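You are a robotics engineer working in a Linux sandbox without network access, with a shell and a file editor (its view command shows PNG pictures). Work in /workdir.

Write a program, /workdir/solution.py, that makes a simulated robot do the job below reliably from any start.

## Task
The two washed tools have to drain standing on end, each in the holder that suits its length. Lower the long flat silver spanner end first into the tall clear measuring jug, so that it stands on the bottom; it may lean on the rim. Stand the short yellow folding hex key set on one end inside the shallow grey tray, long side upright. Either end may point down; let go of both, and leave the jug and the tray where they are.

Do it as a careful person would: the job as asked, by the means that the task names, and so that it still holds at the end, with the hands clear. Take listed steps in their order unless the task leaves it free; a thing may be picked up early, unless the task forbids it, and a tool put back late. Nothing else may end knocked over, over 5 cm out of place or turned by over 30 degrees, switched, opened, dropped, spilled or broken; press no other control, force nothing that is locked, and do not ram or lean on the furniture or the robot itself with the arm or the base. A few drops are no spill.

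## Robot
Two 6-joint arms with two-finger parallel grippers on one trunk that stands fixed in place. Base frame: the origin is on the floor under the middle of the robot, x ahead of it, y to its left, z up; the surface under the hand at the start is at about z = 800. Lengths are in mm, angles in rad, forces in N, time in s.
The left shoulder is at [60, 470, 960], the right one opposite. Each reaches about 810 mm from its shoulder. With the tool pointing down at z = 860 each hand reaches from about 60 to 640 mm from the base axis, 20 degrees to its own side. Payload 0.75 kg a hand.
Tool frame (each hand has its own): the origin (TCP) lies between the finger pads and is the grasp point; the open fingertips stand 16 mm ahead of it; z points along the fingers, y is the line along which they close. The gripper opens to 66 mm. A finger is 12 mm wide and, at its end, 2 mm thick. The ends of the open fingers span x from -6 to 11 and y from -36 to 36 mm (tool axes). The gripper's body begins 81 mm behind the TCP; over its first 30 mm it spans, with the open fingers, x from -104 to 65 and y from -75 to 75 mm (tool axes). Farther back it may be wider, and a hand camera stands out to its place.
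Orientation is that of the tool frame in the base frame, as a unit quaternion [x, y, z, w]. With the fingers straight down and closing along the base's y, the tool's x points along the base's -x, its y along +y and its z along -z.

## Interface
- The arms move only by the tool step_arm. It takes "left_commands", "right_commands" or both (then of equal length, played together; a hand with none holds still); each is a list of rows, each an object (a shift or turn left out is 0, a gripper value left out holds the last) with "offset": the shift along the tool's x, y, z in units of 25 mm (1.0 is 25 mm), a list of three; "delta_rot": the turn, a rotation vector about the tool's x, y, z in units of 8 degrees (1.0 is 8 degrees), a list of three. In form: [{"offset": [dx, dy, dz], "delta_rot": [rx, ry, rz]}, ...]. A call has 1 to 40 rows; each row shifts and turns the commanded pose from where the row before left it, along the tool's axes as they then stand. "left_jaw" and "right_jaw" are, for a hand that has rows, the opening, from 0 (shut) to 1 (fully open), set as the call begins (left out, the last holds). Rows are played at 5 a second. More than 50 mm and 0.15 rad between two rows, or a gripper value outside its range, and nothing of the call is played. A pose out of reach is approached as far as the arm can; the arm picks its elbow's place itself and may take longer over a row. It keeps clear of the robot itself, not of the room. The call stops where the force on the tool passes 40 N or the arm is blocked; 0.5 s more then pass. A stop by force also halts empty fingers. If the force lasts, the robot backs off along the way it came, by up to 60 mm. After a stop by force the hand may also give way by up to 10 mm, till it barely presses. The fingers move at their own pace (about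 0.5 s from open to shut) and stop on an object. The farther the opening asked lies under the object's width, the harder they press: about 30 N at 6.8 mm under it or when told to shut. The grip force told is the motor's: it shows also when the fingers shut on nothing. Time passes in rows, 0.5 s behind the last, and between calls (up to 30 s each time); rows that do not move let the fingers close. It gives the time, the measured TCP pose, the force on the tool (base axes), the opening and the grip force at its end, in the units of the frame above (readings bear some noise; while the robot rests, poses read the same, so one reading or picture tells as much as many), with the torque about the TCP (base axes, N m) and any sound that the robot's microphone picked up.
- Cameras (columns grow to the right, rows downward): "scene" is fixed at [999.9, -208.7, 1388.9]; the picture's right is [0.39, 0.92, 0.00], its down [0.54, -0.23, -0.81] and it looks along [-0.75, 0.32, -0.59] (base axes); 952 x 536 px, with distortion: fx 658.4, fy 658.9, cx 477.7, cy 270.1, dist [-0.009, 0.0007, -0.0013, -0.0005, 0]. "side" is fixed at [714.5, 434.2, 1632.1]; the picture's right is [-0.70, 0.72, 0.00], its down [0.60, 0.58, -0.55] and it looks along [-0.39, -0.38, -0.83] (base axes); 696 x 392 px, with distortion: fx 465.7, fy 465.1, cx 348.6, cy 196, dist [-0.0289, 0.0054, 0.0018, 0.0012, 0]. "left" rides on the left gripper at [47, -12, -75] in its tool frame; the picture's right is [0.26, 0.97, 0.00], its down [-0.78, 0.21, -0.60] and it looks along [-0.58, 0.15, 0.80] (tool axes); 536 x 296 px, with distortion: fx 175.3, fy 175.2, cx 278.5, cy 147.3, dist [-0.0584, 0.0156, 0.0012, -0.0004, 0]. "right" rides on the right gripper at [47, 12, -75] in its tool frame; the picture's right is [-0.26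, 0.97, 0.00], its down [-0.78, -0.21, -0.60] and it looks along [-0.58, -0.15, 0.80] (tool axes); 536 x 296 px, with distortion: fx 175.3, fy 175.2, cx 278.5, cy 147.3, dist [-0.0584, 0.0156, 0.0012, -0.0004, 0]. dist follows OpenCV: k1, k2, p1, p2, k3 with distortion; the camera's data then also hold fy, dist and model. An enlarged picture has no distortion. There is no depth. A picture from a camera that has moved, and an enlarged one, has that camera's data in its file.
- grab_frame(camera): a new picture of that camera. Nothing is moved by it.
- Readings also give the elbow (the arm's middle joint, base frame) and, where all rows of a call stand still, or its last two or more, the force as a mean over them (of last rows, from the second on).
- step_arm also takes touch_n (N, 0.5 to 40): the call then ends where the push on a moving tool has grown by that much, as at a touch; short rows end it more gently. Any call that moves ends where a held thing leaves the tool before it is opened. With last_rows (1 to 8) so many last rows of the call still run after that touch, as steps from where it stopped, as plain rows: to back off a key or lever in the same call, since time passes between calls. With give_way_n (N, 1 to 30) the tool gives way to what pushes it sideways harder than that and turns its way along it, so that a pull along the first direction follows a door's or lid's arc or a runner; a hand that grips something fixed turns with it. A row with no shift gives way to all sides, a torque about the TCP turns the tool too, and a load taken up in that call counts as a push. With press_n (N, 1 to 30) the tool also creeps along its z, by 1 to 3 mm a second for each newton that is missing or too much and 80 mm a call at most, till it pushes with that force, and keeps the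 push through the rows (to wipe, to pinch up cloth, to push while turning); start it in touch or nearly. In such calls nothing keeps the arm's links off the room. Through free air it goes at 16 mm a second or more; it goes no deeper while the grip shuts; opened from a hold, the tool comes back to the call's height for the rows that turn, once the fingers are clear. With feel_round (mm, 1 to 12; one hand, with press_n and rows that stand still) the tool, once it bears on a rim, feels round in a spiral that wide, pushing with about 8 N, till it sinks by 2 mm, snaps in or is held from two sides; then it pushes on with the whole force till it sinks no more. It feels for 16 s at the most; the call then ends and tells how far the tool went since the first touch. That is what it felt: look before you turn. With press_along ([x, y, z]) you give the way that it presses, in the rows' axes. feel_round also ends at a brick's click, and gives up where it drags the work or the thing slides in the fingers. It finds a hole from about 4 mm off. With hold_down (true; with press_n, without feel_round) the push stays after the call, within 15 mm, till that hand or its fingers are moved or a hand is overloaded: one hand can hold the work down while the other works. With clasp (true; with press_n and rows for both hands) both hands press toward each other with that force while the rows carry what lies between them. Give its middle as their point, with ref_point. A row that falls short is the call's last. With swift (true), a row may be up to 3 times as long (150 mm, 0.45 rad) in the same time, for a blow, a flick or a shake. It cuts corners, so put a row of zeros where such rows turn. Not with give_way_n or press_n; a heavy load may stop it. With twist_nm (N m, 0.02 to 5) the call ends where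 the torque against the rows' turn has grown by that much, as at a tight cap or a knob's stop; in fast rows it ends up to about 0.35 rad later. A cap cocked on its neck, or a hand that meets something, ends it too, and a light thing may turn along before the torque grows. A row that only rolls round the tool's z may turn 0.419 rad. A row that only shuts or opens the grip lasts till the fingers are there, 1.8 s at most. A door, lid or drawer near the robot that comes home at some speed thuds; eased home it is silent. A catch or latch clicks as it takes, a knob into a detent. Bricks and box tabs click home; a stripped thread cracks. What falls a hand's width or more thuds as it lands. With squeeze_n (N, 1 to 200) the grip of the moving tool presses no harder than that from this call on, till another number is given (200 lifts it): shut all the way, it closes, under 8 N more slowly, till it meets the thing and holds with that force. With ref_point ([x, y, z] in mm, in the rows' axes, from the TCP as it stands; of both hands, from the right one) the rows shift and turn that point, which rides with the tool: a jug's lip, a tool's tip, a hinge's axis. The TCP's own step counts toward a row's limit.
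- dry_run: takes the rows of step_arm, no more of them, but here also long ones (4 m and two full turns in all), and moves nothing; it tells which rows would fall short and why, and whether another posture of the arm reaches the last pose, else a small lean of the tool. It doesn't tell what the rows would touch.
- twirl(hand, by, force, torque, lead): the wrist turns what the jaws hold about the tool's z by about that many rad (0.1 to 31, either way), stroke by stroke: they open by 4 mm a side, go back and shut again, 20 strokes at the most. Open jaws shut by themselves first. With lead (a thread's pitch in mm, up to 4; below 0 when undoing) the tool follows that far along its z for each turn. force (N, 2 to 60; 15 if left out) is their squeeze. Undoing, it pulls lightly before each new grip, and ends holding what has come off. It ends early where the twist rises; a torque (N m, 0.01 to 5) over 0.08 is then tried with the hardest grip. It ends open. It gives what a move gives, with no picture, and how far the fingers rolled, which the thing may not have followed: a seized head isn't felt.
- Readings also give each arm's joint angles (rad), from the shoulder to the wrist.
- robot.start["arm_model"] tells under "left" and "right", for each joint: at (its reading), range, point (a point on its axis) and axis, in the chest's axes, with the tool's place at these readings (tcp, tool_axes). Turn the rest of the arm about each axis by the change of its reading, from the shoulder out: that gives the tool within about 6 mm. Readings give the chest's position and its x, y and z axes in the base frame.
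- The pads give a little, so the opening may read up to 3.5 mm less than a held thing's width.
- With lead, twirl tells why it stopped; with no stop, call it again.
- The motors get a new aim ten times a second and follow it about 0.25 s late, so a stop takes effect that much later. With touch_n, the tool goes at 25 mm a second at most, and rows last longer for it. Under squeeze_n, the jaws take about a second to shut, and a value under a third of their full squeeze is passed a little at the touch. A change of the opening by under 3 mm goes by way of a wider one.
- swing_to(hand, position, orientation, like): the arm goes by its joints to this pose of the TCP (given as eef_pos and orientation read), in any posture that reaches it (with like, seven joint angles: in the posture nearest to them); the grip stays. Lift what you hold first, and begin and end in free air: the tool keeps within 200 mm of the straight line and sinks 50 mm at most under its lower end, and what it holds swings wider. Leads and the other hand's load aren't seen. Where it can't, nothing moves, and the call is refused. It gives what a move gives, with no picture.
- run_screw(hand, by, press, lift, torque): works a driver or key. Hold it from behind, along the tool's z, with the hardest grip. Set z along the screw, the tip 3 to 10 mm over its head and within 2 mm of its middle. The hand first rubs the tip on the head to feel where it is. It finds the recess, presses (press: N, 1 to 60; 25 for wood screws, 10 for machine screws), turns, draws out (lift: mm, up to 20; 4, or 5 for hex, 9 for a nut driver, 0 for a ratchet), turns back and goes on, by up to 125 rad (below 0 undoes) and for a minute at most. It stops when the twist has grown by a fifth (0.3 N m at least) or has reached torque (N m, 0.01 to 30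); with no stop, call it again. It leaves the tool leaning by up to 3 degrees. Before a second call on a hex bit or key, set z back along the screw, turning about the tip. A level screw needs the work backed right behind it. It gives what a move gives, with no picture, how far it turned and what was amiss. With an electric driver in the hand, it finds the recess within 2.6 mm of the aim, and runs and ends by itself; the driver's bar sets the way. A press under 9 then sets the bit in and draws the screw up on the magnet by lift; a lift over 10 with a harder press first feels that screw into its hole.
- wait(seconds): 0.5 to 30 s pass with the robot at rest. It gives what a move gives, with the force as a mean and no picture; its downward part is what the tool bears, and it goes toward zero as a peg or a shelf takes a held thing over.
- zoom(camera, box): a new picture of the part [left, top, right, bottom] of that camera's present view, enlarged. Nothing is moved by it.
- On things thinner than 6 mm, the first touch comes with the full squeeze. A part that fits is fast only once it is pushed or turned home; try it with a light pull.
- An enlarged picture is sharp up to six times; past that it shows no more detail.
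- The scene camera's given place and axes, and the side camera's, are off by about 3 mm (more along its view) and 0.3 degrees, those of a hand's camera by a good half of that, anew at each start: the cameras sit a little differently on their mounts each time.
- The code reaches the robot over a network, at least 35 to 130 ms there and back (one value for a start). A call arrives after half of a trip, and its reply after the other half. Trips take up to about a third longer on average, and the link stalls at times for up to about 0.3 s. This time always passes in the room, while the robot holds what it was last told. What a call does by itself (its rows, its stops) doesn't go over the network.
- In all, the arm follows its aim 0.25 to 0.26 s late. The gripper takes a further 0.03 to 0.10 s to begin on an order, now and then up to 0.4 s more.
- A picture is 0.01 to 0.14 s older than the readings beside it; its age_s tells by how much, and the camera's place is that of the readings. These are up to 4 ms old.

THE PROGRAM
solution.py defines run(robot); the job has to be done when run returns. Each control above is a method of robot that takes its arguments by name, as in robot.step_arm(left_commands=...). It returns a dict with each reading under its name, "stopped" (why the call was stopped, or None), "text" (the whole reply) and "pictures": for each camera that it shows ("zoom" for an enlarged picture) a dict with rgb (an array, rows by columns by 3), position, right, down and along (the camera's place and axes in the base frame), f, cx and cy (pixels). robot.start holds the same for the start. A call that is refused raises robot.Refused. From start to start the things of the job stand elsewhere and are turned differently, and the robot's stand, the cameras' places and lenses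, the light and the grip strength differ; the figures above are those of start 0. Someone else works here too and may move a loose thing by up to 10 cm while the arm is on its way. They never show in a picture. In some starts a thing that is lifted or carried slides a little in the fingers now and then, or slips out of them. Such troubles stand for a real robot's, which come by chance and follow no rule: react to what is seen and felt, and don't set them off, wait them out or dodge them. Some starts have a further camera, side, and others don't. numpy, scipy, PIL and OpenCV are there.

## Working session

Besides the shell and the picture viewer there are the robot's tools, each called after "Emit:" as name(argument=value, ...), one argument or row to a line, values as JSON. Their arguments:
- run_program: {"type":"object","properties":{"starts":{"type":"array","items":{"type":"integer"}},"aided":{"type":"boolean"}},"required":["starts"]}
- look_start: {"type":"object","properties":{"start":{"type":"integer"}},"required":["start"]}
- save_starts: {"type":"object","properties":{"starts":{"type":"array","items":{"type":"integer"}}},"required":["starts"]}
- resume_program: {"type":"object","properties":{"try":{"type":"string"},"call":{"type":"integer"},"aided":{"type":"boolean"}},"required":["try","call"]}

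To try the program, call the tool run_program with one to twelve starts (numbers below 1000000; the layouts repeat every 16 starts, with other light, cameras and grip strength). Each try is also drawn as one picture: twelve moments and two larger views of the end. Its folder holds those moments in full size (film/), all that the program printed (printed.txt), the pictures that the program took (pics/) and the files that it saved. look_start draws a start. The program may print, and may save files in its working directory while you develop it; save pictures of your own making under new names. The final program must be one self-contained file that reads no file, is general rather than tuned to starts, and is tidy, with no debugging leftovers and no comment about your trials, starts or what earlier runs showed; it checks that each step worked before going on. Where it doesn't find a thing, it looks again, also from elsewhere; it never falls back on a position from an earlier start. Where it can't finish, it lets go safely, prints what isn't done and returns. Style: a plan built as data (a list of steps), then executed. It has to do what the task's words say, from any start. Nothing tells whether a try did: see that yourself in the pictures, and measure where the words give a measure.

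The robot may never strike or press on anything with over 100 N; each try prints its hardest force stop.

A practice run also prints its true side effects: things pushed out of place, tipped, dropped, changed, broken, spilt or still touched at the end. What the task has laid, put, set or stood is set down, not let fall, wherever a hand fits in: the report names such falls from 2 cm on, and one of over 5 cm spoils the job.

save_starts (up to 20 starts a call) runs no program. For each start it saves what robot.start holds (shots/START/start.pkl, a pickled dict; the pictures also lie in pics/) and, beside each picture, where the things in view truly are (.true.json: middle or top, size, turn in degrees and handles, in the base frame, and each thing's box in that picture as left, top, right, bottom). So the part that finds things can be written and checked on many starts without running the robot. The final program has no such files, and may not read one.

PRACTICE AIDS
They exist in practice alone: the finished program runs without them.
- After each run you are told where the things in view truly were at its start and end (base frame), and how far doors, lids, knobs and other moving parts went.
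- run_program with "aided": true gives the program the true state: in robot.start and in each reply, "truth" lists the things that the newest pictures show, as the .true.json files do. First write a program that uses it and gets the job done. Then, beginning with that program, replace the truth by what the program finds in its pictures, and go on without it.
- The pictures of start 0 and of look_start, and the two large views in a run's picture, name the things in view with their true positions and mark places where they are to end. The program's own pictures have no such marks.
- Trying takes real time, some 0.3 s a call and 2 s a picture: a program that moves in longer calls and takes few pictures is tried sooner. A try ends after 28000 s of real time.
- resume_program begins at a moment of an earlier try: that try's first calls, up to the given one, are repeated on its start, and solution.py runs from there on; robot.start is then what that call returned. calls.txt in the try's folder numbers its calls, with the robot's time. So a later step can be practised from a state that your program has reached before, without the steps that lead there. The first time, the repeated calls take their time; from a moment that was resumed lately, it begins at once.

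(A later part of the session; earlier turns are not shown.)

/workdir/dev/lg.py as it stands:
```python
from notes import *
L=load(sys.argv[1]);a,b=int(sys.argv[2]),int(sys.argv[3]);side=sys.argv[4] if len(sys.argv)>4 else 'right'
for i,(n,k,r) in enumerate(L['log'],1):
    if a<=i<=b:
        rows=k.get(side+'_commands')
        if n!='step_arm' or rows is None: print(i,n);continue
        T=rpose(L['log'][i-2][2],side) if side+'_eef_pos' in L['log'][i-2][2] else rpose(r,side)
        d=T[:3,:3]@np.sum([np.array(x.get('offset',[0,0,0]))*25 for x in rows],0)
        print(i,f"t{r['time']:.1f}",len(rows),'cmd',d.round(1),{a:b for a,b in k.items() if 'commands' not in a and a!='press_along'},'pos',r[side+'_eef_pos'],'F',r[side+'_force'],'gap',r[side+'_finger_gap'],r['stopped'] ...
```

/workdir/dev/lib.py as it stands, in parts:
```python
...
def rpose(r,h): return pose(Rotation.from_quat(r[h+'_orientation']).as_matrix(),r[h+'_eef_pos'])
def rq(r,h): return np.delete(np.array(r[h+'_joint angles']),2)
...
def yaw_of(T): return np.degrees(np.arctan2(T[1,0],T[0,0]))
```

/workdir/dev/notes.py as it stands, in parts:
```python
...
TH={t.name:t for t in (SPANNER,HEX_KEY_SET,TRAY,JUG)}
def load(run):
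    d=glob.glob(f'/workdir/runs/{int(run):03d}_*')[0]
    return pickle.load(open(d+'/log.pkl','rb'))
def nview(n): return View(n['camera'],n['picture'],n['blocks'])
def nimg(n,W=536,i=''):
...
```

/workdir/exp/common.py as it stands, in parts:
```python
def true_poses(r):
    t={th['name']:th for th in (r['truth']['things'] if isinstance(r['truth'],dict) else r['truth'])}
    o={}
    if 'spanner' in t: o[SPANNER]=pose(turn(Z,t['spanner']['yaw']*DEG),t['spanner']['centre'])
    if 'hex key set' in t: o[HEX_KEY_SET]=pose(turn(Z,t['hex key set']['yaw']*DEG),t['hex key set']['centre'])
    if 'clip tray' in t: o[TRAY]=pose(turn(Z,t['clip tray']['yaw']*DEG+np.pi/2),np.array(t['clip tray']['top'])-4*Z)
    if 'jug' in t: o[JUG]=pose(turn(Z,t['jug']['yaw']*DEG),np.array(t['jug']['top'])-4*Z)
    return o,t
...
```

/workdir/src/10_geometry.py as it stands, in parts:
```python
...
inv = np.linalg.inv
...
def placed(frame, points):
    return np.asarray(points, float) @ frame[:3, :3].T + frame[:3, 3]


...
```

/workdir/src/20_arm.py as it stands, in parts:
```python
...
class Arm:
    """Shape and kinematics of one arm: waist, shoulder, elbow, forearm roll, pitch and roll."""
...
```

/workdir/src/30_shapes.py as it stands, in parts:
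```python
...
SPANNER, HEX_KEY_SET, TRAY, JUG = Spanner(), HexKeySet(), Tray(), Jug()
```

```bash
cd /workdir/dev; python3 - <<'E'
s=open('notes.py').read()
s=s.replace("""    d=glob.glob(f'/workdir/runs/{int(run):03d}_*')[0]
""","""    a=str(run).split('_')
    d=glob.glob(f'/workdir/runs/{int(a[0]):03d}_'+(f'start{a[1]}' if len(a)>1 else '*'))[0]
""")
s=s.replace("def nview","""def tr(r): return {x['name']:x for x in r.get('truth',[])}
def nview""")
open('notes.py','w').write(s)
E
python3 notes.py 12_6; python3 lg.py 12_6 9 19; python3 notes.py 12_1; python3 notes.py 12_6 4-6 640
```

```text
 0 c  5 spa:survey             scene span 0.87 1.00 d[1. 0. 0.] r[ 0.  0. -0.]
 1 c  6 spa:survey             scene jug 0.79 1.00 d[-1.  1.  0.] r[ 0.  0. -5.]
 2 c  7 spa:survey             scene hex  0.80 1.00 d[1. 1. 0.] r[0. 0. 1.]
 3 c  8 spa:survey             scene tray 0.96 1.00 d[ 1. -0.  0.] r[ 0.  0. -0.]
 4 c 10 spa:reach_for_tool     right span 0.95 1.00 d[-2. 16.  8.] r[-0. -1.  2.]
 5 c 13 spa:straddle_tool      right span 0.89 0.81 d[-1. -2. -2.] r[-0. -0. -0.]
 6 c 17 spa:straddle_tool      right span 0.87 0.81 d[-1.  0. -2.] r[ 0. -0.  0.]
9 t21.8 21 cmd [ 362.1 -151.1 -161.3] {} pos [404.5, -111.2, 876.0] F [1.6, 2.8, 5.8] gap 65.9 
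10 grab_frame
11 t23.2 3 cmd [ 46.4  11.  -29.8] {} pos [446.5, -103.8, 840.6] F [-12.1, -13.6, 2.1] gap 65.9 
12 t24.1 1 cmd [0. 0. 0.] {'right_jaw': 0.696969696969697} pos [448.0, -102.4, 840.6] F [-12.2, -14.6, 1.6] gap 45.9 
13 grab_frame
14 t25.5 3 cmd [  1.9   1.  -15.8] {} pos [452.4, -100.8, 828.1] F [-2.5, -3.9, 5.4] gap 45.9 
15 t27.1 5 cmd [0. 0. 0.] {'press_n': 4.0} pos [453.9, -98.9, 821.6] F [-2.7, 0.5, 12.7] gap 45.5 
16 t28.6 5 cmd [0. 0. 0.] {'press_n': 4.0} pos [453.8, -98.9, 821.6] F [-4.4, -4.8, 8.9] gap 45.5 
17 grab_frame
18 t29.8 1 cmd [0. 0. 0.] {'right_jaw': 0.0} pos [453.3, -97.3, 821.2] F [-3.1, -2.2, 5.7] gap 17.8 
19 t31.8 7 cmd [ 0. -0. 60.] {} pos [448.0, -103.4, 852.4] F [-0.5, -1.1, -9.1] gap 0.0 
 0 c  5 spa:survey             scene span 0.90 1.00 d[0. 0. 0.] r[ 0.  0. -0.]
 1 c  6 spa:survey             scene jug 0.71 1.00 d[-1.  0.  0.] r[0. 0. 3.]
 2 c  7 spa:survey             scene hex  0.99 1.00 d[0. 0. 0.] r[0. 0. 0.]
 3 c  8 spa:survey             scene tray 0.75 1.00 d[1. 0. 0.] r[ 0.  0. -0.]
 4 c 10 spa:reach_for_tool     right span 0.86 1.00 d[6. 5. 6.] r[-1. -0. -0.]
 5 c 13 spa:straddle_tool      right span 0.83 0.81 d[ 0. -0. -3.] r[-0.  0.  0.]
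 6 c 17 spa:straddle_tool      right span 0.82 0.86 d[ 2.  1. -2.] r[-0. -0.  0.]
 7 c 20 spa:lift_tool          right span 0.62 0.57 d[-0. -2.  1.] r[-0. -1.  0.]
 8 c 23 spa:carry_to_holder    right span 0.11 0.49 d[1. 1. 2.] r[-1.  0. -0.]
 9 c 23 spa:carry_to_holder    right jug 0.74 1.00 d[  5. -10.  -3.] r[-2. -0.  1.]
10 c 24 spa:carry_to_holder    right jug 0.74 1.00 d[  3. -13.  -2.] r[-3.  1. -0.]
11 c 27 spa:lower_into_holder  right span 0.17 0.58 d[-0.  1.  0.] r[ 0. -0.  0.]
12 c 28 spa:lower_into_holder  scene span 0.24 0.80 d[ 3. -3. -1.] r[1. 0. 0.]
13 c 28 spa:lower_into_holder  right jug 0.53 0.19 d[-0.  7. -1.] r[ 1.  0. -0.]
14 c 30 spa:lower_into_holder  right span 0.20 0.55 d[ 0.  2. -1.] r[ 2. -1. -0.]
15 c 30 spa:lower_into_holder  right jug 0.75 0.31 d[-6. 14. -3.] r[ 1.  0. -1.]
16 c 32 spa:lower_into_holder  right span 0.18 0.55 d[ 0.  2. -0.] r[ 2. -1.  0.]
17 c 32 spa:lower_into_holder  right jug 0.80 0.37 d[-6. 15. -3.] r[ 1.  0. -0.]
18 c 35 spa:lower_into_holder  right span 0.25 0.54 d[ 1.  2. -0.] r[ 1. -1.  0.]
19 c 38 spa:check_standing     right span 0.54 0.76 d[-2.  7. -4.] r[-1.  3. -3.]
20 c 41 spa:check_standing     scene span 0.21 1.00 d[-9. 27. -5.] r[ 8.  0. -1.]
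21 c 44 hex:survey             scene hex  0.99 1.00 d[0. 0. 0.] r[0. 0. 0.]
22 c 45 hex:survey             scene tray 0.75 1.00 d[1. 0. 0.] r[ 0.  0. -0.]
23 c 47 hex:reach_for_tool     left  hex  0.85 1.00 d[-5.  8.  3.] r[-1.  1. -1.]
24 c 50 hex:straddle_tool      left  hex  0.83 1.00 d[ 2. -1.  1.] r[ 0. -0.  0.]
25 c 52 hex:straddle_tool      left  hex  0.93 1.00 d[ 1. -2. -4.] r[1. 0. 0.]
26 c 55 hex:lift_tool          left  hex  0.92 0.74 d[4. 1. 0.] r[ 1. -1. -2.]
27 c 58 hex:carry_to_holder    left  hex  0.62 0.73 d[0. 0. 1.] r[ 0. -0. -1.]
28 c 58 hex:carry_to_holder    left  tray 0.89 0.73 d[ 8.  4. -2.] r[ 1. -1. -0.]
29 c 59 hex:carry_to_holder    left  tray 0.79 0.76 d[ 8.  2. -3.] r[ 1. -1.  0.]
30 c 62 hex:lower_into_holder  left  hex  0.72 0.74 d[-0.  0.  0.] r[0. 0. 0.]
31 c 63 hex:lower_into_holder  scene hex  0.92 0.79 d[ 1. -4. -3.] r[ 1.  1. -0.]
32 c 63 hex:lower_into_holder  left  tray 0.91 0.40 d[2. 1. 3.] r[-0. -0. -0.]
33 c 65 hex:lower_into_holder  left  hex  0.78 0.72 d[ 0. -0. -0.] r[-0.  0. -0.]
34 c 65 hex:lower_into_holder  left  tray 1.00 0.28 d[-1.  1.  3.] r[-0. -0. -0.]
35 c 67 hex:lower_into_holder  left  hex  0.71 0.73 d[0. 0. 0.] r[ 0. -0. -0.]
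36 c 67 hex:lower_into_holder  left  tray 0.99 0.33 d[-2.  1.  2.] r[ 0. -0. -0.]
37 c 70 hex:lower_into_holder  left  hex  0.68 0.73 d[-0.  0. -0.] r[ 1. -0. -0.]
38 c 73 hex:check_standing     left  hex  0.76 1.00 d[1. 3. 1.] r[ 0. -0. -0.]
39 c 76 hex:check_standing     scene hex  0.84 1.00 d[ 6. -2.  2.] r[-1.  3.  1.]
```

View /workdir/pics/a.png

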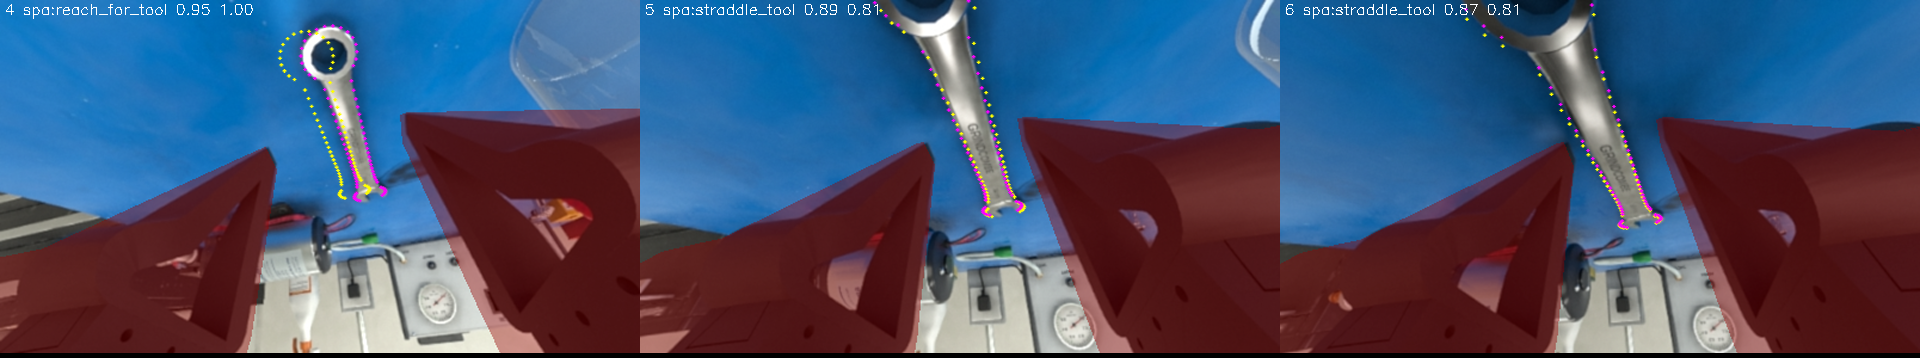

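```bash
cd /workdir/dev; python3 notes.py 12_1 8-13,15,17,19,20,28,29,31,32,36,38 480
```

```text
(no output)
```

View /workdir/pics/a.png

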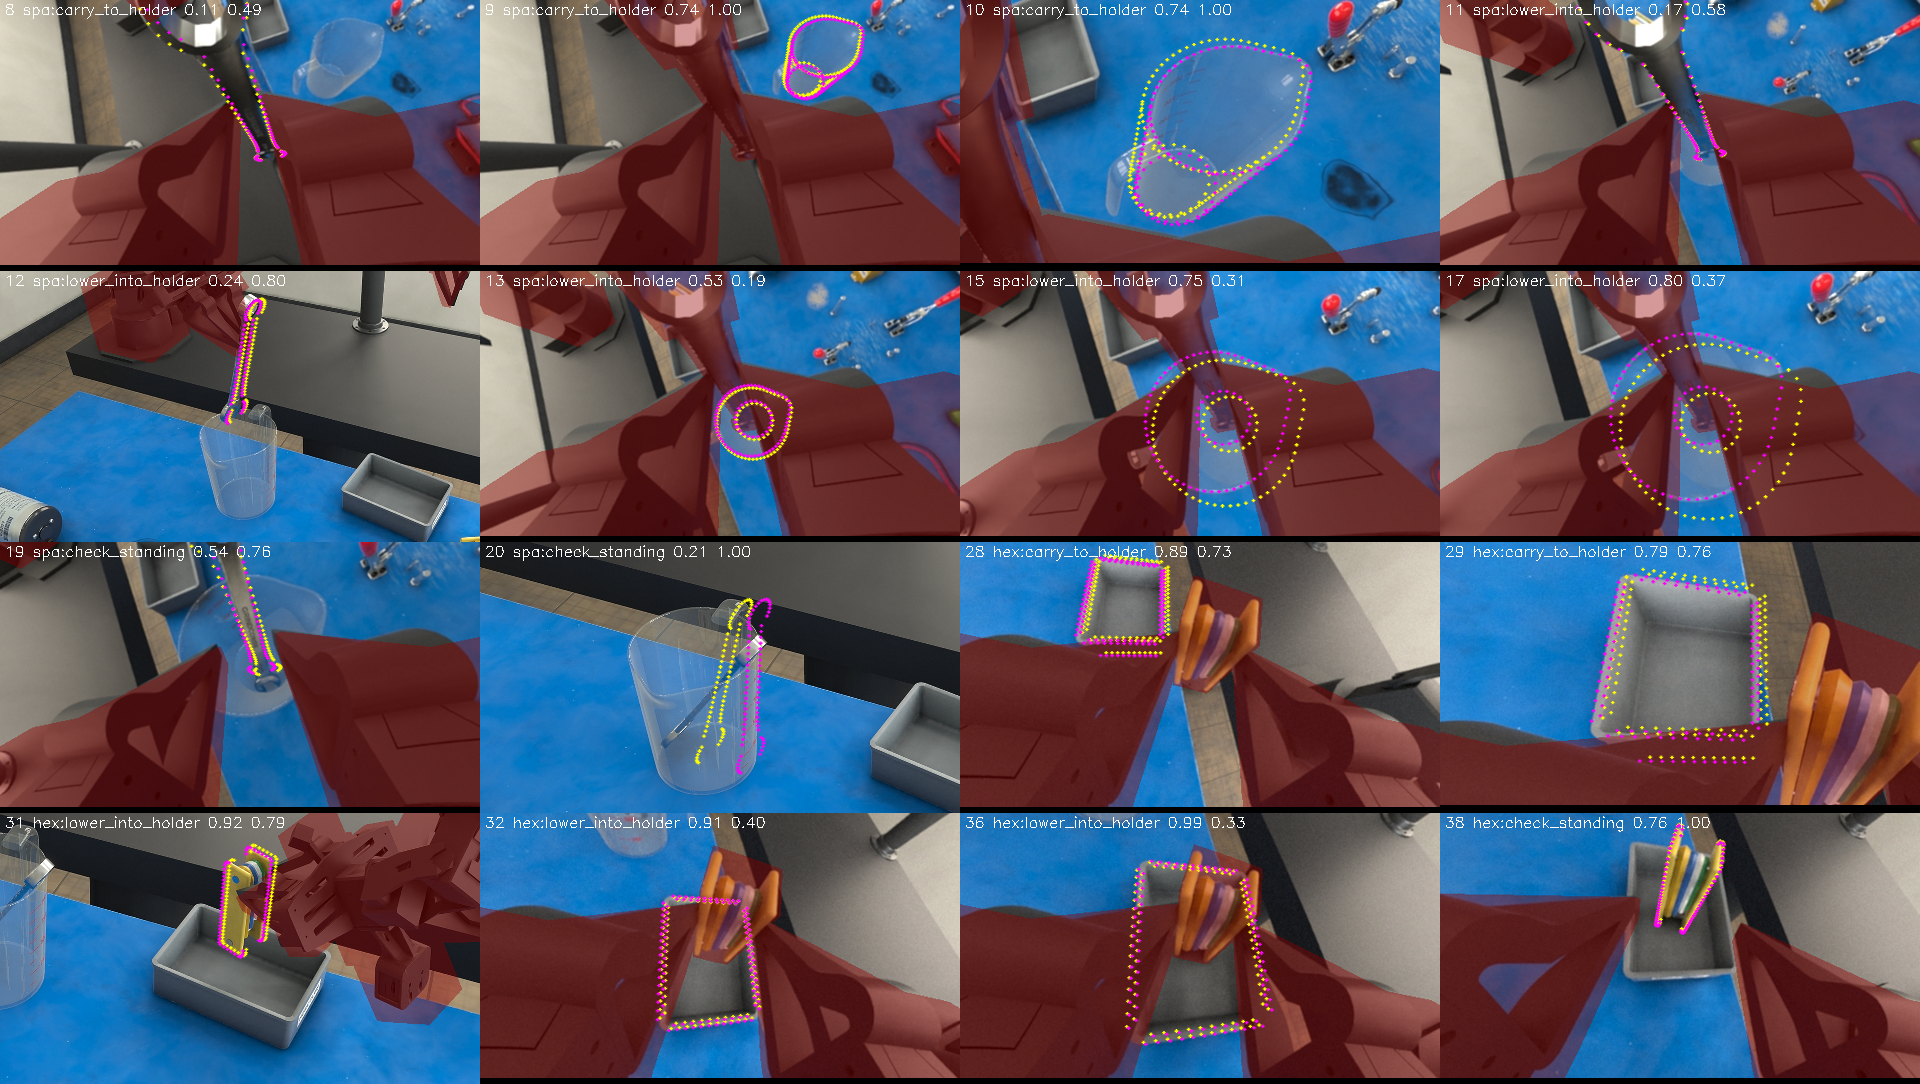

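```bash
cd /workdir/dev; cat > t8.py <<'E'
from notes import *
def twist(T,p): return np.r_[placed(T,p)-p,Rotation.from_matrix(T[:3,:3]).as_rotvec()]
for run in ['12_1','12_4','12_13']:
    L=load(run);log=L['log'];N=L['notes']
    things=[t for t in L['trace'] if 'survey' in t['step']][0]['things']
    tp=true_poses(tr(L['start']))
    print(run,'scene err',{k.name[:3]:(things[k.name][:3,3]-v[:3,3]).round(0) for k,v in tp.items()}, 'jug yaw',round(yaw_of(things['jug'])),round(yaw_of(tp[JUG])))
    for side,tool,holder in (('right','spanner','jug'),('left','hex key set','tray')):
        arm=Arm(side,L['start']);obs=[]
        for i,n in enumerate(N):
            if n['camera']!=side or n['support']<.55: continue
            if (n['thing']==tool and ('reach' in n['tag'] or 'stradd' in n['tag'])) or (n['thing']==holder and n['seen']>.25):
                r=[x[2] for x in log[:n['call']] if x[0]=='step_arm'][-1]
                H=rpose(r,side);q=rq(r,side);Tt=tp[TH[n['thing']]].copy()
                if n['thing']!=tool or 1: Tt[:3,:3]=things[n['thing']][:3,:3]
                M=Tt@inv(n['fitted'])   # read frame -> true
                obs.append((i,n,H,q,M))
                E=inv(H)@M@H
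                print(f"   {i:2d} {n['tag'][:12]} {n['thing'][:3]} base {twist(M,H[:3,3])[:3].round(0)} {np.degrees(twist(M,H[:3,3])[3:]).round(1)}  hand {E[:3,3].round(0)} {np.degrees(twist(E,np.zeros(3))[3:]).round(1)} q {q.round(1)}")
    for t in L['trace']:
        if 'lower' in t['step']:
            for n,k,r in log[t['first']:t['last']]:
                if n=='grab_frame':
                    T=tr(r)
                    if 'spa' in t['step']:
                        s=T['spanner'];print('      spanner',s['centre'],s['tilt'],s['foot_top_z'],T['jug']['top'])
                    else: s=T['hex key set'];print('      hex',s['centre'],s['tilt'],s['foot_top_z'])
E
python3 t8.py
```

```text
12_1 scene err {'spa': array([-5., -3.,  0.]), 'hex': array([-4.,  0.,  0.]), 'tra': array([-4., -1.,  0.]), 'jug': array([-5., -3.,  0.])} jug yaw -176 -177
    4 spa:reach_fo spa base [-1. -3. -5.] [0.8 0.4 0.4]  hand [ 3. -4.  4.] [-0.9  0.5  0.1] q [ 1.   0.1  2.3 -0.9  0.6  1.8]
    5 spa:straddle spa base [-1. -2. -3.] [0.8 0.3 0.4]  hand [ 3. -2.  2.] [-0.9  0.3  0.1] q [ 0.9  0.2  2.2 -1.   0.6  1.7]
    6 spa:straddle spa base [-3. -3. -0.] [1.  0.7 0.3]  hand [ 3. -3. -1.] [-0.9  0.8  0.3] q [ 0.9  0.3  2.2 -1.1  0.5  1.8]
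    9 spa:carry_to jug base [0. 2. 0.] [ 2.1  0.2 -0.7]  hand [ 2. -0.  1.] [0.  2.1 0.9] q [ 1.1 -0.4  1.9  0.3  0.9  2.8]
   10 spa:carry_to jug base [-4. -2. -6.] [ 2.8 -1.1  0.2]  hand [-6. -4.  3.] [-0.2  3.  -0.5] q [ 1.1 -0.4  1.9  0.3  0.9  2.8]
   15 spa:lower_in jug base [ 3. -4.  7.] [ 1.8 -1.5  0.7]  hand [ 2.  4. -7.] [-0.4  2.  -1.3] q [0.8 0.4 1.4 0.5 0.8 2.3]
   17 spa:lower_in jug base [ 4. -5.  6.] [ 2.  -1.5  0.5]  hand [ 1.  5. -8.] [-0.5  2.3 -1.1] q [0.8 0.4 1.5 0.6 0.7 2.3]
   23 hex:reach_fo hex base [  6. -10.  -3.] [ 0.9 -1.1  1.4]  hand [-8.  1.  9.] [-1.9  0.3 -0.4] q [-0.4 -0.1  2.5  0.8  0.9 -2.1]
   24 hex:straddle hex base [ 5. -8. -4.] [ 0.6 -0.6  1.1]  hand [-5.  1.  9.] [-1.3  0.2 -0.5] q [-0.2 -0.1  2.5  0.9  0.8 -2. ]
   25 hex:straddle hex base [ 5. -5. -1.] [-0.5 -0.7  1. ]  hand [-5.  2.  5.] [-0.9 -0.7 -0.6] q [-0.2  0.1  2.5  1.   0.7 -2.2]
   28 hex:carry_to tra base [-1. -1.  1.] [-0.6  1.   0.1]  hand [2. 1. 1.] [-0.3  1.  -0.6] q [-0.3 -0.1  2.3  0.7  1.6  0.7]
   29 hex:carry_to tra base [1. 2. 2.] [-1.1  1.5 -0.1]  hand [ 0.  0. -3.] [-0.7  1.5 -0.7] q [-0.3 -0.1  2.3  0.7  1.6  0.7]
   32 hex:lower_in tra base [-1.  0. -0.] [-0.9  1.8  0.3]  hand [0. 1. 0.] [-0.5  1.5 -1.2] q [0.3 0.1 2.1 1.  1.3 0.9]
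   34 hex:lower_in tra base [-0. -0. -0.] [-1.   1.5 -0.1]  hand [0. 0. 0.] [-0.7  1.5 -0.8] q [0.3 0.2 2.1 1.  1.2 0.8]
   36 hex:lower_in tra base [-0. -1.  1.] [-1.1  1.5 -0.1]  hand [ 1. -0. -0.] [-0.6  1.6 -0.7] q [0.2 0.3 2.2 1.1 1.2 0.8]
      spanner [407.0, 1.0, 1080.0] 74 [970.0, 1190.0] [396.0, -20.0, 804.0]
      spanner [410.0, -5.0, 943.0] 73 [833.0, 1052.0] [396.0, -20.0, 804.0]
      spanner [407.0, -10.0, 921.0] 74 [811.0, 1031.0] [396.0, -20.0, 804.0]
      spanner [407.0, -9.0, 913.0] 74 [803.0, 1023.0] [396.0, -20.0, 804.0]
      hex [314.0, 216.0, 917.0] 90 [865.0, 970.0]
      hex [320.0, 215.0, 886.0] 90 [833.0, 938.0]
      hex [317.0, 217.0, 860.0] 90 [808.0, 913.0]
      hex [317.0, 216.0, 856.0] 90 [804.0, 909.0]
12_4 scene err {'spa': array([7., 2., 0.]), 'hex': array([7., 3., 0.]), 'tra': array([7., 3., 0.]), 'jug': array([8., 2., 0.])} jug yaw 175 152
    4 spa:reach_fo spa base [  8. -22.  -0.] [ 0.   0.2 -4.3]  hand [-13. -18.   9.] [2.4 0.2 3.6] q [ 1.2  0.2  2.1 -0.7  0.9  2. ]
    5 spa:straddle spa base [ 11. -22.   0.] [ 0.1  0.3 -4.5]  hand [-15. -18.  10.] [2.4 0.4 3.8] q [ 1.1  0.3  2.1 -0.8  0.8  2. ]
    6 spa:straddle spa base [ 13. -22.   2.] [ 0.   0.6 -5. ]  hand [-17. -17.   9.] [2.9 0.5 4.1] q [ 1.1  0.4  2.1 -0.9  0.8  2.1]
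    9 spa:carry_to jug base [-5. -2. -9.] [ 1.5  2.9 -0.2]  hand [-9. -4.  4.] [2.3 0.4 2.3] q [ 0.7 -0.1  1.6  0.4  1.   2.5]
   10 spa:carry_to jug base [ -7.  -3. -12.] [ 2.3  2.4 -0.3]  hand [-12.  -5.   5.] [2.1 1.3 2.3] q [ 0.7 -0.1  1.6  0.4  1.   2.5]
   23 hex:reach_fo hex base [-6. -4. -9.] [ 0.9 -0.3 -0.4]  hand [-0. -2. 12.] [0.5 0.9 0.1] q [-0.   0.4  1.8  0.5  1.4 -2.4]
   24 hex:straddle hex base [-4. -3. -8.] [ 1.  -0.3 -0.4]  hand [ 1. -2. 10.] [0.6 0.9 0.1] q [ 0.1  0.4  1.9  0.5  1.3 -2.4]
   25 hex:straddle hex base [-4. -2. -7.] [ 1.3 -0.4 -0.5]  hand [-0. -2.  8.] [0.7 1.3 0.2] q [ 0.1  0.4  1.9  0.5  1.2 -2.4]
   28 hex:carry_to tra base [ -7.  -2. -11.] [ 2.  -0.4  0.3]  hand [-7.  7.  8.] [ 0.4 -2.1  0.1] q [0.  0.1 2.1 1.  1.3 1. ]
   29 hex:carry_to tra base [ -6.  -2. -10.] [ 2.  -0.1  0.1]  hand [-7.  6.  7.] [ 0.  -2.  -0.1] q [0.  0.1 2.1 1.  1.3 1. ]
   34 hex:lower_in tra base [ -4.  -3. -11.] [ 1.4 -0.2  0.2]  hand [-8.  4.  9.] [ 0.2 -1.4 -0. ] q [0.3 0.5 1.6 1.2 1.2 1.1]
   36 hex:lower_in tra base [ -4.  -4. -10.] [ 1.5 -0.  -0.1]  hand [-7.  4.  8.] [-0.1 -1.5 -0.1] q [0.3 0.6 1.6 1.2 1.2 1.1]
      spanner [552.0, -77.0, 1101.0] 90 [988.0, 1213.0] [547.0, -64.0, 804.0]
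      spanner [570.0, -56.0, 956.0] 73 [847.0, 1066.0] [547.0, -64.0, 804.0]
      spanner [569.0, -55.0, 933.0] 73 [824.0, 1042.0] [547.0, -64.0, 804.0]
      spanner [570.0, -52.0, 912.0] 72 [803.0, 1021.0] [547.0, -64.0, 804.0]
      hex [479.0, 140.0, 926.0] 90 [874.0, 979.0]
      hex [477.0, 136.0, 895.0] 91 [842.0, 947.0]
      hex [475.0, 139.0, 871.0] 90 [818.0, 923.0]
      hex [475.0, 136.0, 856.0] 90 [804.0, 909.0]
12_13 scene err {'spa': array([-1.,  0.,  0.]), 'hex': array([-2., -0.,  0.]), 'tra': array([-2.,  0.,  0.]), 'jug': array([-3.,  0.,  0.])} jug yaw 1 4
    4 spa:reach_fo spa base [-53.  18.  -4.] [1.1 2.3 2.3]  hand [ 3. 55.  4.] [-3.3 -0.2 -1. ] q [ 0.7  0.   2.3  0.5  0.5 -1. ]
    5 spa:straddle spa base [-57.  22.  -4.] [1.4 2.2 1.9]  hand [ 3. 61.  1.] [-3.1 -0.5 -0.6] q [ 0.6  0.3  2.1  0.5  0.5 -1. ]
    6 spa:straddle spa base [-59.  22.  -2.] [1.2 2.3 1.7]  hand [ 1. 63. -2.] [-3.1 -0.3 -0.5] q [ 0.6  0.3  2.   0.5  0.4 -1. ]
    9 spa:carry_to jug base [-0. -0. -9.] [-0.7 -1.   1. ]  hand [-7. -1.  6.] [ 0.1 -0.7 -1.5] q [ 0.4 -0.2  1.8  0.8  1.3  1.8]
   10 spa:carry_to jug base [ -7.   3. -14.] [-1.1 -2.5  1.3]  hand [-9. -7. 11.] [-0.6 -1.1 -2.7] q [ 0.4 -0.2  1.8  0.8  1.3  1.8]
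   13 spa:lower_in jug base [-10.   1. -10.] [-2.1 -2.6  1.2]  hand [-10. -10.   6.] [-0.  -2.2 -2.8] q [0.5 0.6 0.8 1.1 1.2 2. ]
   15 spa:lower_in jug base [-4.  0. -2.] [-1.7 -2.6  1.3]  hand [-2. -4.  2.] [-0.7 -1.7 -2.8] q [0.6 0.8 0.7 0.8 1.1 2. ]
   17 spa:lower_in jug base [-5.  1. -2.] [-1.6 -2.6  1.3]  hand [-1. -5.  2.] [-0.7 -1.6 -2.8] q [0.6 0.8 0.8 0.8 1.1 2. ]
   23 hex:reach_fo hex base [  1.  11. -10.] [-2.2  0.7  5.2]  hand [ 1. 10. 10.] [-0.3  1.1 -5.6] q [ 0.8  0.3  1.9 -0.5  0.8  1.4]
   24 hex:straddle hex base [-1. 11. -8.] [-2.5  0.9  5.1]  hand [ 4. 10.  8.] [-0.1  1.5 -5.6] q [ 0.8  0.4  1.7 -0.5  0.8  1.2]
   25 hex:straddle hex base [-0. 11. -5.] [-2.4  1.4  5.3]  hand [ 2. 11.  5.] [-0.4  1.9 -5.7] q [ 0.8  0.5  1.8 -0.6  0.7  1.3]
   28 hex:carry_to tra base [8. 2. 9.] [-3.1 -0.5  4.1]  hand [ 7. -7. -7.] [ 4.3  2.8 -0.4] q [-0.2 -0.   2.5  1.   1.5  0.6]
   29 hex:carry_to tra base [10.  2. 12.] [-3.   0.9  4.2]  hand [  9. -10.  -9.] [ 3.9  3.1 -1.7] q [-0.2 -0.   2.5  1.   1.5  0.6]
   32 hex:lower_in tra base [15.  3. 24.] [-3.3  2.2  4.2]  hand [ 18. -13. -18.] [ 3.3  3.9 -2.8] q [0.5 0.3 2.1 1.3 1.1 0.9]
   36 hex:lower_in tra base [16.  2. 12.] [-2.3  1.6  3.9]  hand [  7. -14. -12.] [ 3.1  2.7 -2.5] q [0.5 0.4 2.1 1.4 1.1 0.7]
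      spanner [511.0, -16.0, 1093.0] 95 [981.0, 1206.0] [510.0, -13.0, 804.0]
      spanner [508.0, 21.0, 949.0] 80 [837.0, 1061.0] [510.0, -13.0, 804.0]
      spanner [509.0, 20.0, 926.0] 79 [814.0, 1038.0] [510.0, -13.0, 804.0]
      spanner [508.0, 23.0, 915.0] 78 [804.0, 1027.0] [510.0, -13.0, 804.0]
      hex [321.0, 119.0, 909.0] 90 [856.0, 962.0]
      hex [326.0, 118.0, 877.0] 89 [824.0, 930.0]
      hex [323.0, 119.0, 857.0] 90 [804.0, 910.0]
      hex [324.0, 119.0, 857.0] 90 [804.0, 910.0]
```

```bash
cd /workdir; ls; wc -l src/*.py dev/*.py; cat build.sh; cat src/10_geometry.py src/20_arm.py
```

```text
__pycache__
build.sh
dev
exp
mk.sh
mont.py
pics
runs
shots
solution.py
src
src_old1
start0
truth.py
   93 src/10_geometry.py
   94 src/20_arm.py
  156 src/30_shapes.py
  246 src/40_vision.py
  197 src/50_planning.py
   86 src/60_rig.py
   96 src/65_bench.py
  141 src/70_steps.py
   72 dev/kin.py
    9 dev/lg.py
   25 dev/lib.py
   24 dev/notes.py
   39 dev/shim.py
   23 dev/t1.py
   16 dev/t2.py
   15 dev/t3.py
   22 dev/t4.py
   11 dev/t5.py
   33 dev/t6.py
    4 dev/t7.py
   27 dev/t8.py
   14 dev/v.py
 1443 total
#!/bin/bash
cd /workdir; cat src/*.py > solution.py
[ "$1" = final ] || cat dev/shim.py >> solution.py
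python3 -m py_compile solution.py && wc -l solution.py
"""Stand the spanner in the measuring jug and the hex key set in the tray.

Each tool is gripped near one end with a slanted hand, upended in the air, and lowered into its
holder.  The arms' readings are some degrees off, so every approach is corrected by fitting the
things' outlines to pictures.  Lengths are in mm, angles in rad, poses are 4 x 4 matrices.
"""
import functools
import itertools
from collections import namedtuple

import cv2
import numpy as np
from scipy.spatial.transform import Rotation

BENCH_Z = 800.0
DEG = np.pi / 180
X, Y, Z = np.eye(3)
inv = np.linalg.inv


class Setback(Exception):
    """A step did not work out; the text says what was seen or felt."""


# ------------------------------------------------------------------------------------ geometry

def turn(axis, angle):
    return cv2.Rodrigues(np.asarray(axis, float) * angle)[0]


def pose(rotation=np.eye(3), position=(0, 0, 0)):
    result = np.eye(4)
    result[:3, :3], result[:3, 3] = rotation, position
    return result


def shifted(frame, shift):
    return pose(frame[:3, :3], frame[:3, 3] + shift)


def placed(frame, points):
    return np.asarray(points, float) @ frame[:3, :3].T + frame[:3, 3]


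def nudges(pivot, moves):
    """Rigid motions from rows of a shift and a rotation vector about the pivot."""
    moves = np.atleast_2d(moves)
    result = np.tile(np.eye(4), (len(moves), 1, 1))
    result[:, :3, :3] = Rotation.from_rotvec(moves[:, 3:]).as_matrix()
    result[:, :3, 3] = pivot + moves[:, :3] - result[:, :3, :3] @ pivot
    return result


def unit(vectors):
    return vectors / (np.linalg.norm(vectors, axis=-1, keepdims=True) + 1e-12)


def heading(angle):
    return np.stack([np.cos(angle), np.sin(angle), np.zeros_like(angle)], -1)


def rotation_between(a, b):
    return Rotation.from_matrix(a[:3, :3].T @ b[:3, :3]).as_rotvec()


def apart(a, b):
    """Distance and angle between two poses."""
    return np.linalg.norm(a[:3, 3] - b[:3, 3]), np.linalg.norm(rotation_between(a, b))


def straight(a, b, stride=20.0):
    """Poses along the straight way from a to b, both included."""
    distance, angle = apart(a, b)
    spin = rotation_between(a, b)
    return [pose(a[:3, :3] @ turn(spin, t), a[:3, 3] + t * (b[:3, 3] - a[:3, 3]))
            for t in np.linspace(0, 1, int(max(distance / stride, angle / 0.08)) + 2)]


def box(xs, ys, zs):
    """The eight corners of a box; corner i has the upper x, y, z where bit 4, 2, 1 of i is set."""
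    return np.array(list(itertools.product(xs, ys, zs)), float)


BOX_EDGES = [(i, i | bit) for bit in (4, 2, 1) for i in range(8) if not i & bit]


def along_edges(corners, spacing):
    """Points on the twelve edges of a box, which may be tapered or sheared."""
    return np.unique(np.concatenate([
        np.linspace(corners[i], corners[j], int(np.linalg.norm(corners[i] - corners[j]) / spacing) + 2)
        for i, j in BOX_EDGES]), axis=0)


# ---------------------------------------------------------------------------------------- arms

FULL_GAP = 66.0
FINGERTIP = np.array([0.0, 0.0, 11.0])
HAND_CAMERA = np.array([47.0, 12.0, -75.0])     # on the right hand; the left one is its mirror image
FREE_SIGHT = np.array([-0.36, 0.45, 1.08])      # a line from that camera that passes the fingers and their load
HAND_BLOCKS = [box((-25, 25), (-75, 75), (-108, -78)),
               box((37, 63), (-24, 24), (-97, -70)),
               box((-117, -60), (-27, 27), (-147, -95)),
               box((-60, 30), (-30, 30), (-145, -90)),
               box((-36, 36), (-36, 36), (-230, -145))]


def finger_blocks(gap):
    """The two wedge-shaped fingers in the tool frame."""
    blocks = []
    for side in (1, -1):
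        wedge = box((-28, 28), (4, 24), (-54, 0))
        wedge[1::2] = box((-6, 8), (0, 3), (15,))
        for block in (wedge, box((-28, 28), (4, 36), (-78, -52))):
            blocks.append((block + gap / 2 * Y) * (1, side, 1))
    return blocks


class Arm:
    """Shape and kinematics of one arm: waist, shoulder, elbow, forearm roll, pitch and roll."""

    def __init__(self, side, start):
        model = start["arm_model"][side]
        points = np.array(model["point"]) + start["chest position"]
        tcp = np.array(model["tcp"]) + start["chest position"]
        self.side = side
        self.mirror = 1 if side == "right" else -1
        self.shoulder = points[1]
        self.upper, self.fore, self.hand = np.linalg.norm(
            np.diff([points[1], points[3], points[5], tcp], axis=0), axis=1)
        upper = points[3] - points[1]
        outward = heading(self.mirror * model["at"][0])
        self.crank = np.arctan2(upper @ outward, upper[2]) - model["at"][1]
        self.limits = np.delete(model["range"], 2, axis=0)

    def frames(self, joints):
        """Poses of the upper arm, the forearm and the tool; each z runs along its link."""
        waist, shoulder, elbow, twist, pitch, roll = joints
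        base = turn(Z, self.mirror * waist)
        upper = pose(base @ turn(Y, shoulder + self.crank), self.shoulder)
        fore = pose(base @ turn(Y, shoulder + elbow), placed(upper, self.upper * Z))
        axes = fore[:3, :3] @ turn(Z, self.mirror * twist) @ turn(Y, pitch) @ turn(Z, self.mirror * roll)
        return upper, fore, pose(axes, placed(fore, self.fore * Z) + self.hand * axes[:, 2])

    def tool(self, joints):
        return self.frames(joints)[2]

    def solve(self, tool):
        """Joint angles for a tool pose, elbow up and wrist pitched down; None if out of reach."""
        wrist = placed(tool, -self.hand * Z) - self.shoulder
        reach = np.linalg.norm(wrist)
        if not 100 < reach < self.upper + self.fore - 1:
            return None
        slope = np.arctan2(np.hypot(wrist[0], wrist[1]), wrist[2])
        difference = self.upper ** 2 - self.fore ** 2
        upper = slope - np.arccos((reach ** 2 + difference) / (2 * self.upper * reach))
        fore = slope + np.arccos((reach ** 2 - difference) / (2 * self.fore * reach))
        waist = np.arctan2(wrist[1], wrist[0])
        rest = (turn(Z, waist) @ turn(Y, fore)).T @ tool[:3, :3]
        return np.array([self.mirror * waist, upper - self.crank, fore - upper + self.crank,
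                         self.mirror * np.arctan2(rest[1, 2], rest[0, 2]),
                         np.arccos(np.clip(rest[2, 2], -1, 1)),
                         self.mirror * np.arctan2(rest[2, 1], -rest[2, 0])])

    def slack(self, joints):
        """The least angle to a joint's limit, to the stretched elbow or to the straight wrist."""
        if joints is None:
            return -1.0
        return min((joints - self.limits[:, 0]).min(), (self.limits[:, 1] - joints).min(),
                   (joints[2] - self.crank - 0.1) / 2, joints[4] - 0.15)

    def sweep(self, first, last):
        """Joint angles from first to last, in steps that fit the rows of a move."""
        samples = [self.tool(joints) for joints in np.linspace(first, last, 9)]
        distance, angle = np.max([apart(a, b) for a, b in zip(samples, samples[1:])], axis=0) * 8
        return np.linspace(first, last, int(max(distance / 30, angle / 0.11)) + 2)

    def link_blocks(self, joints):
        upper, fore, _ = self.frames(joints)
        return [box((-75, 75), (-75, 75), (-125, 40)) + self.shoulder,
                placed(upper, box((-85, 30), (-40, 40), (0, self.upper))),
                placed(fore, box((-40, 40), (-45, 45), (-70, self.fore + 20)))]

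    def blocks(self, joints, tool, gap):
        """Boxes that cover the whole arm, in the base frame."""
        return self.link_blocks(joints) + [placed(tool, block) for block in HAND_BLOCKS + finger_blocks(gap)]
```

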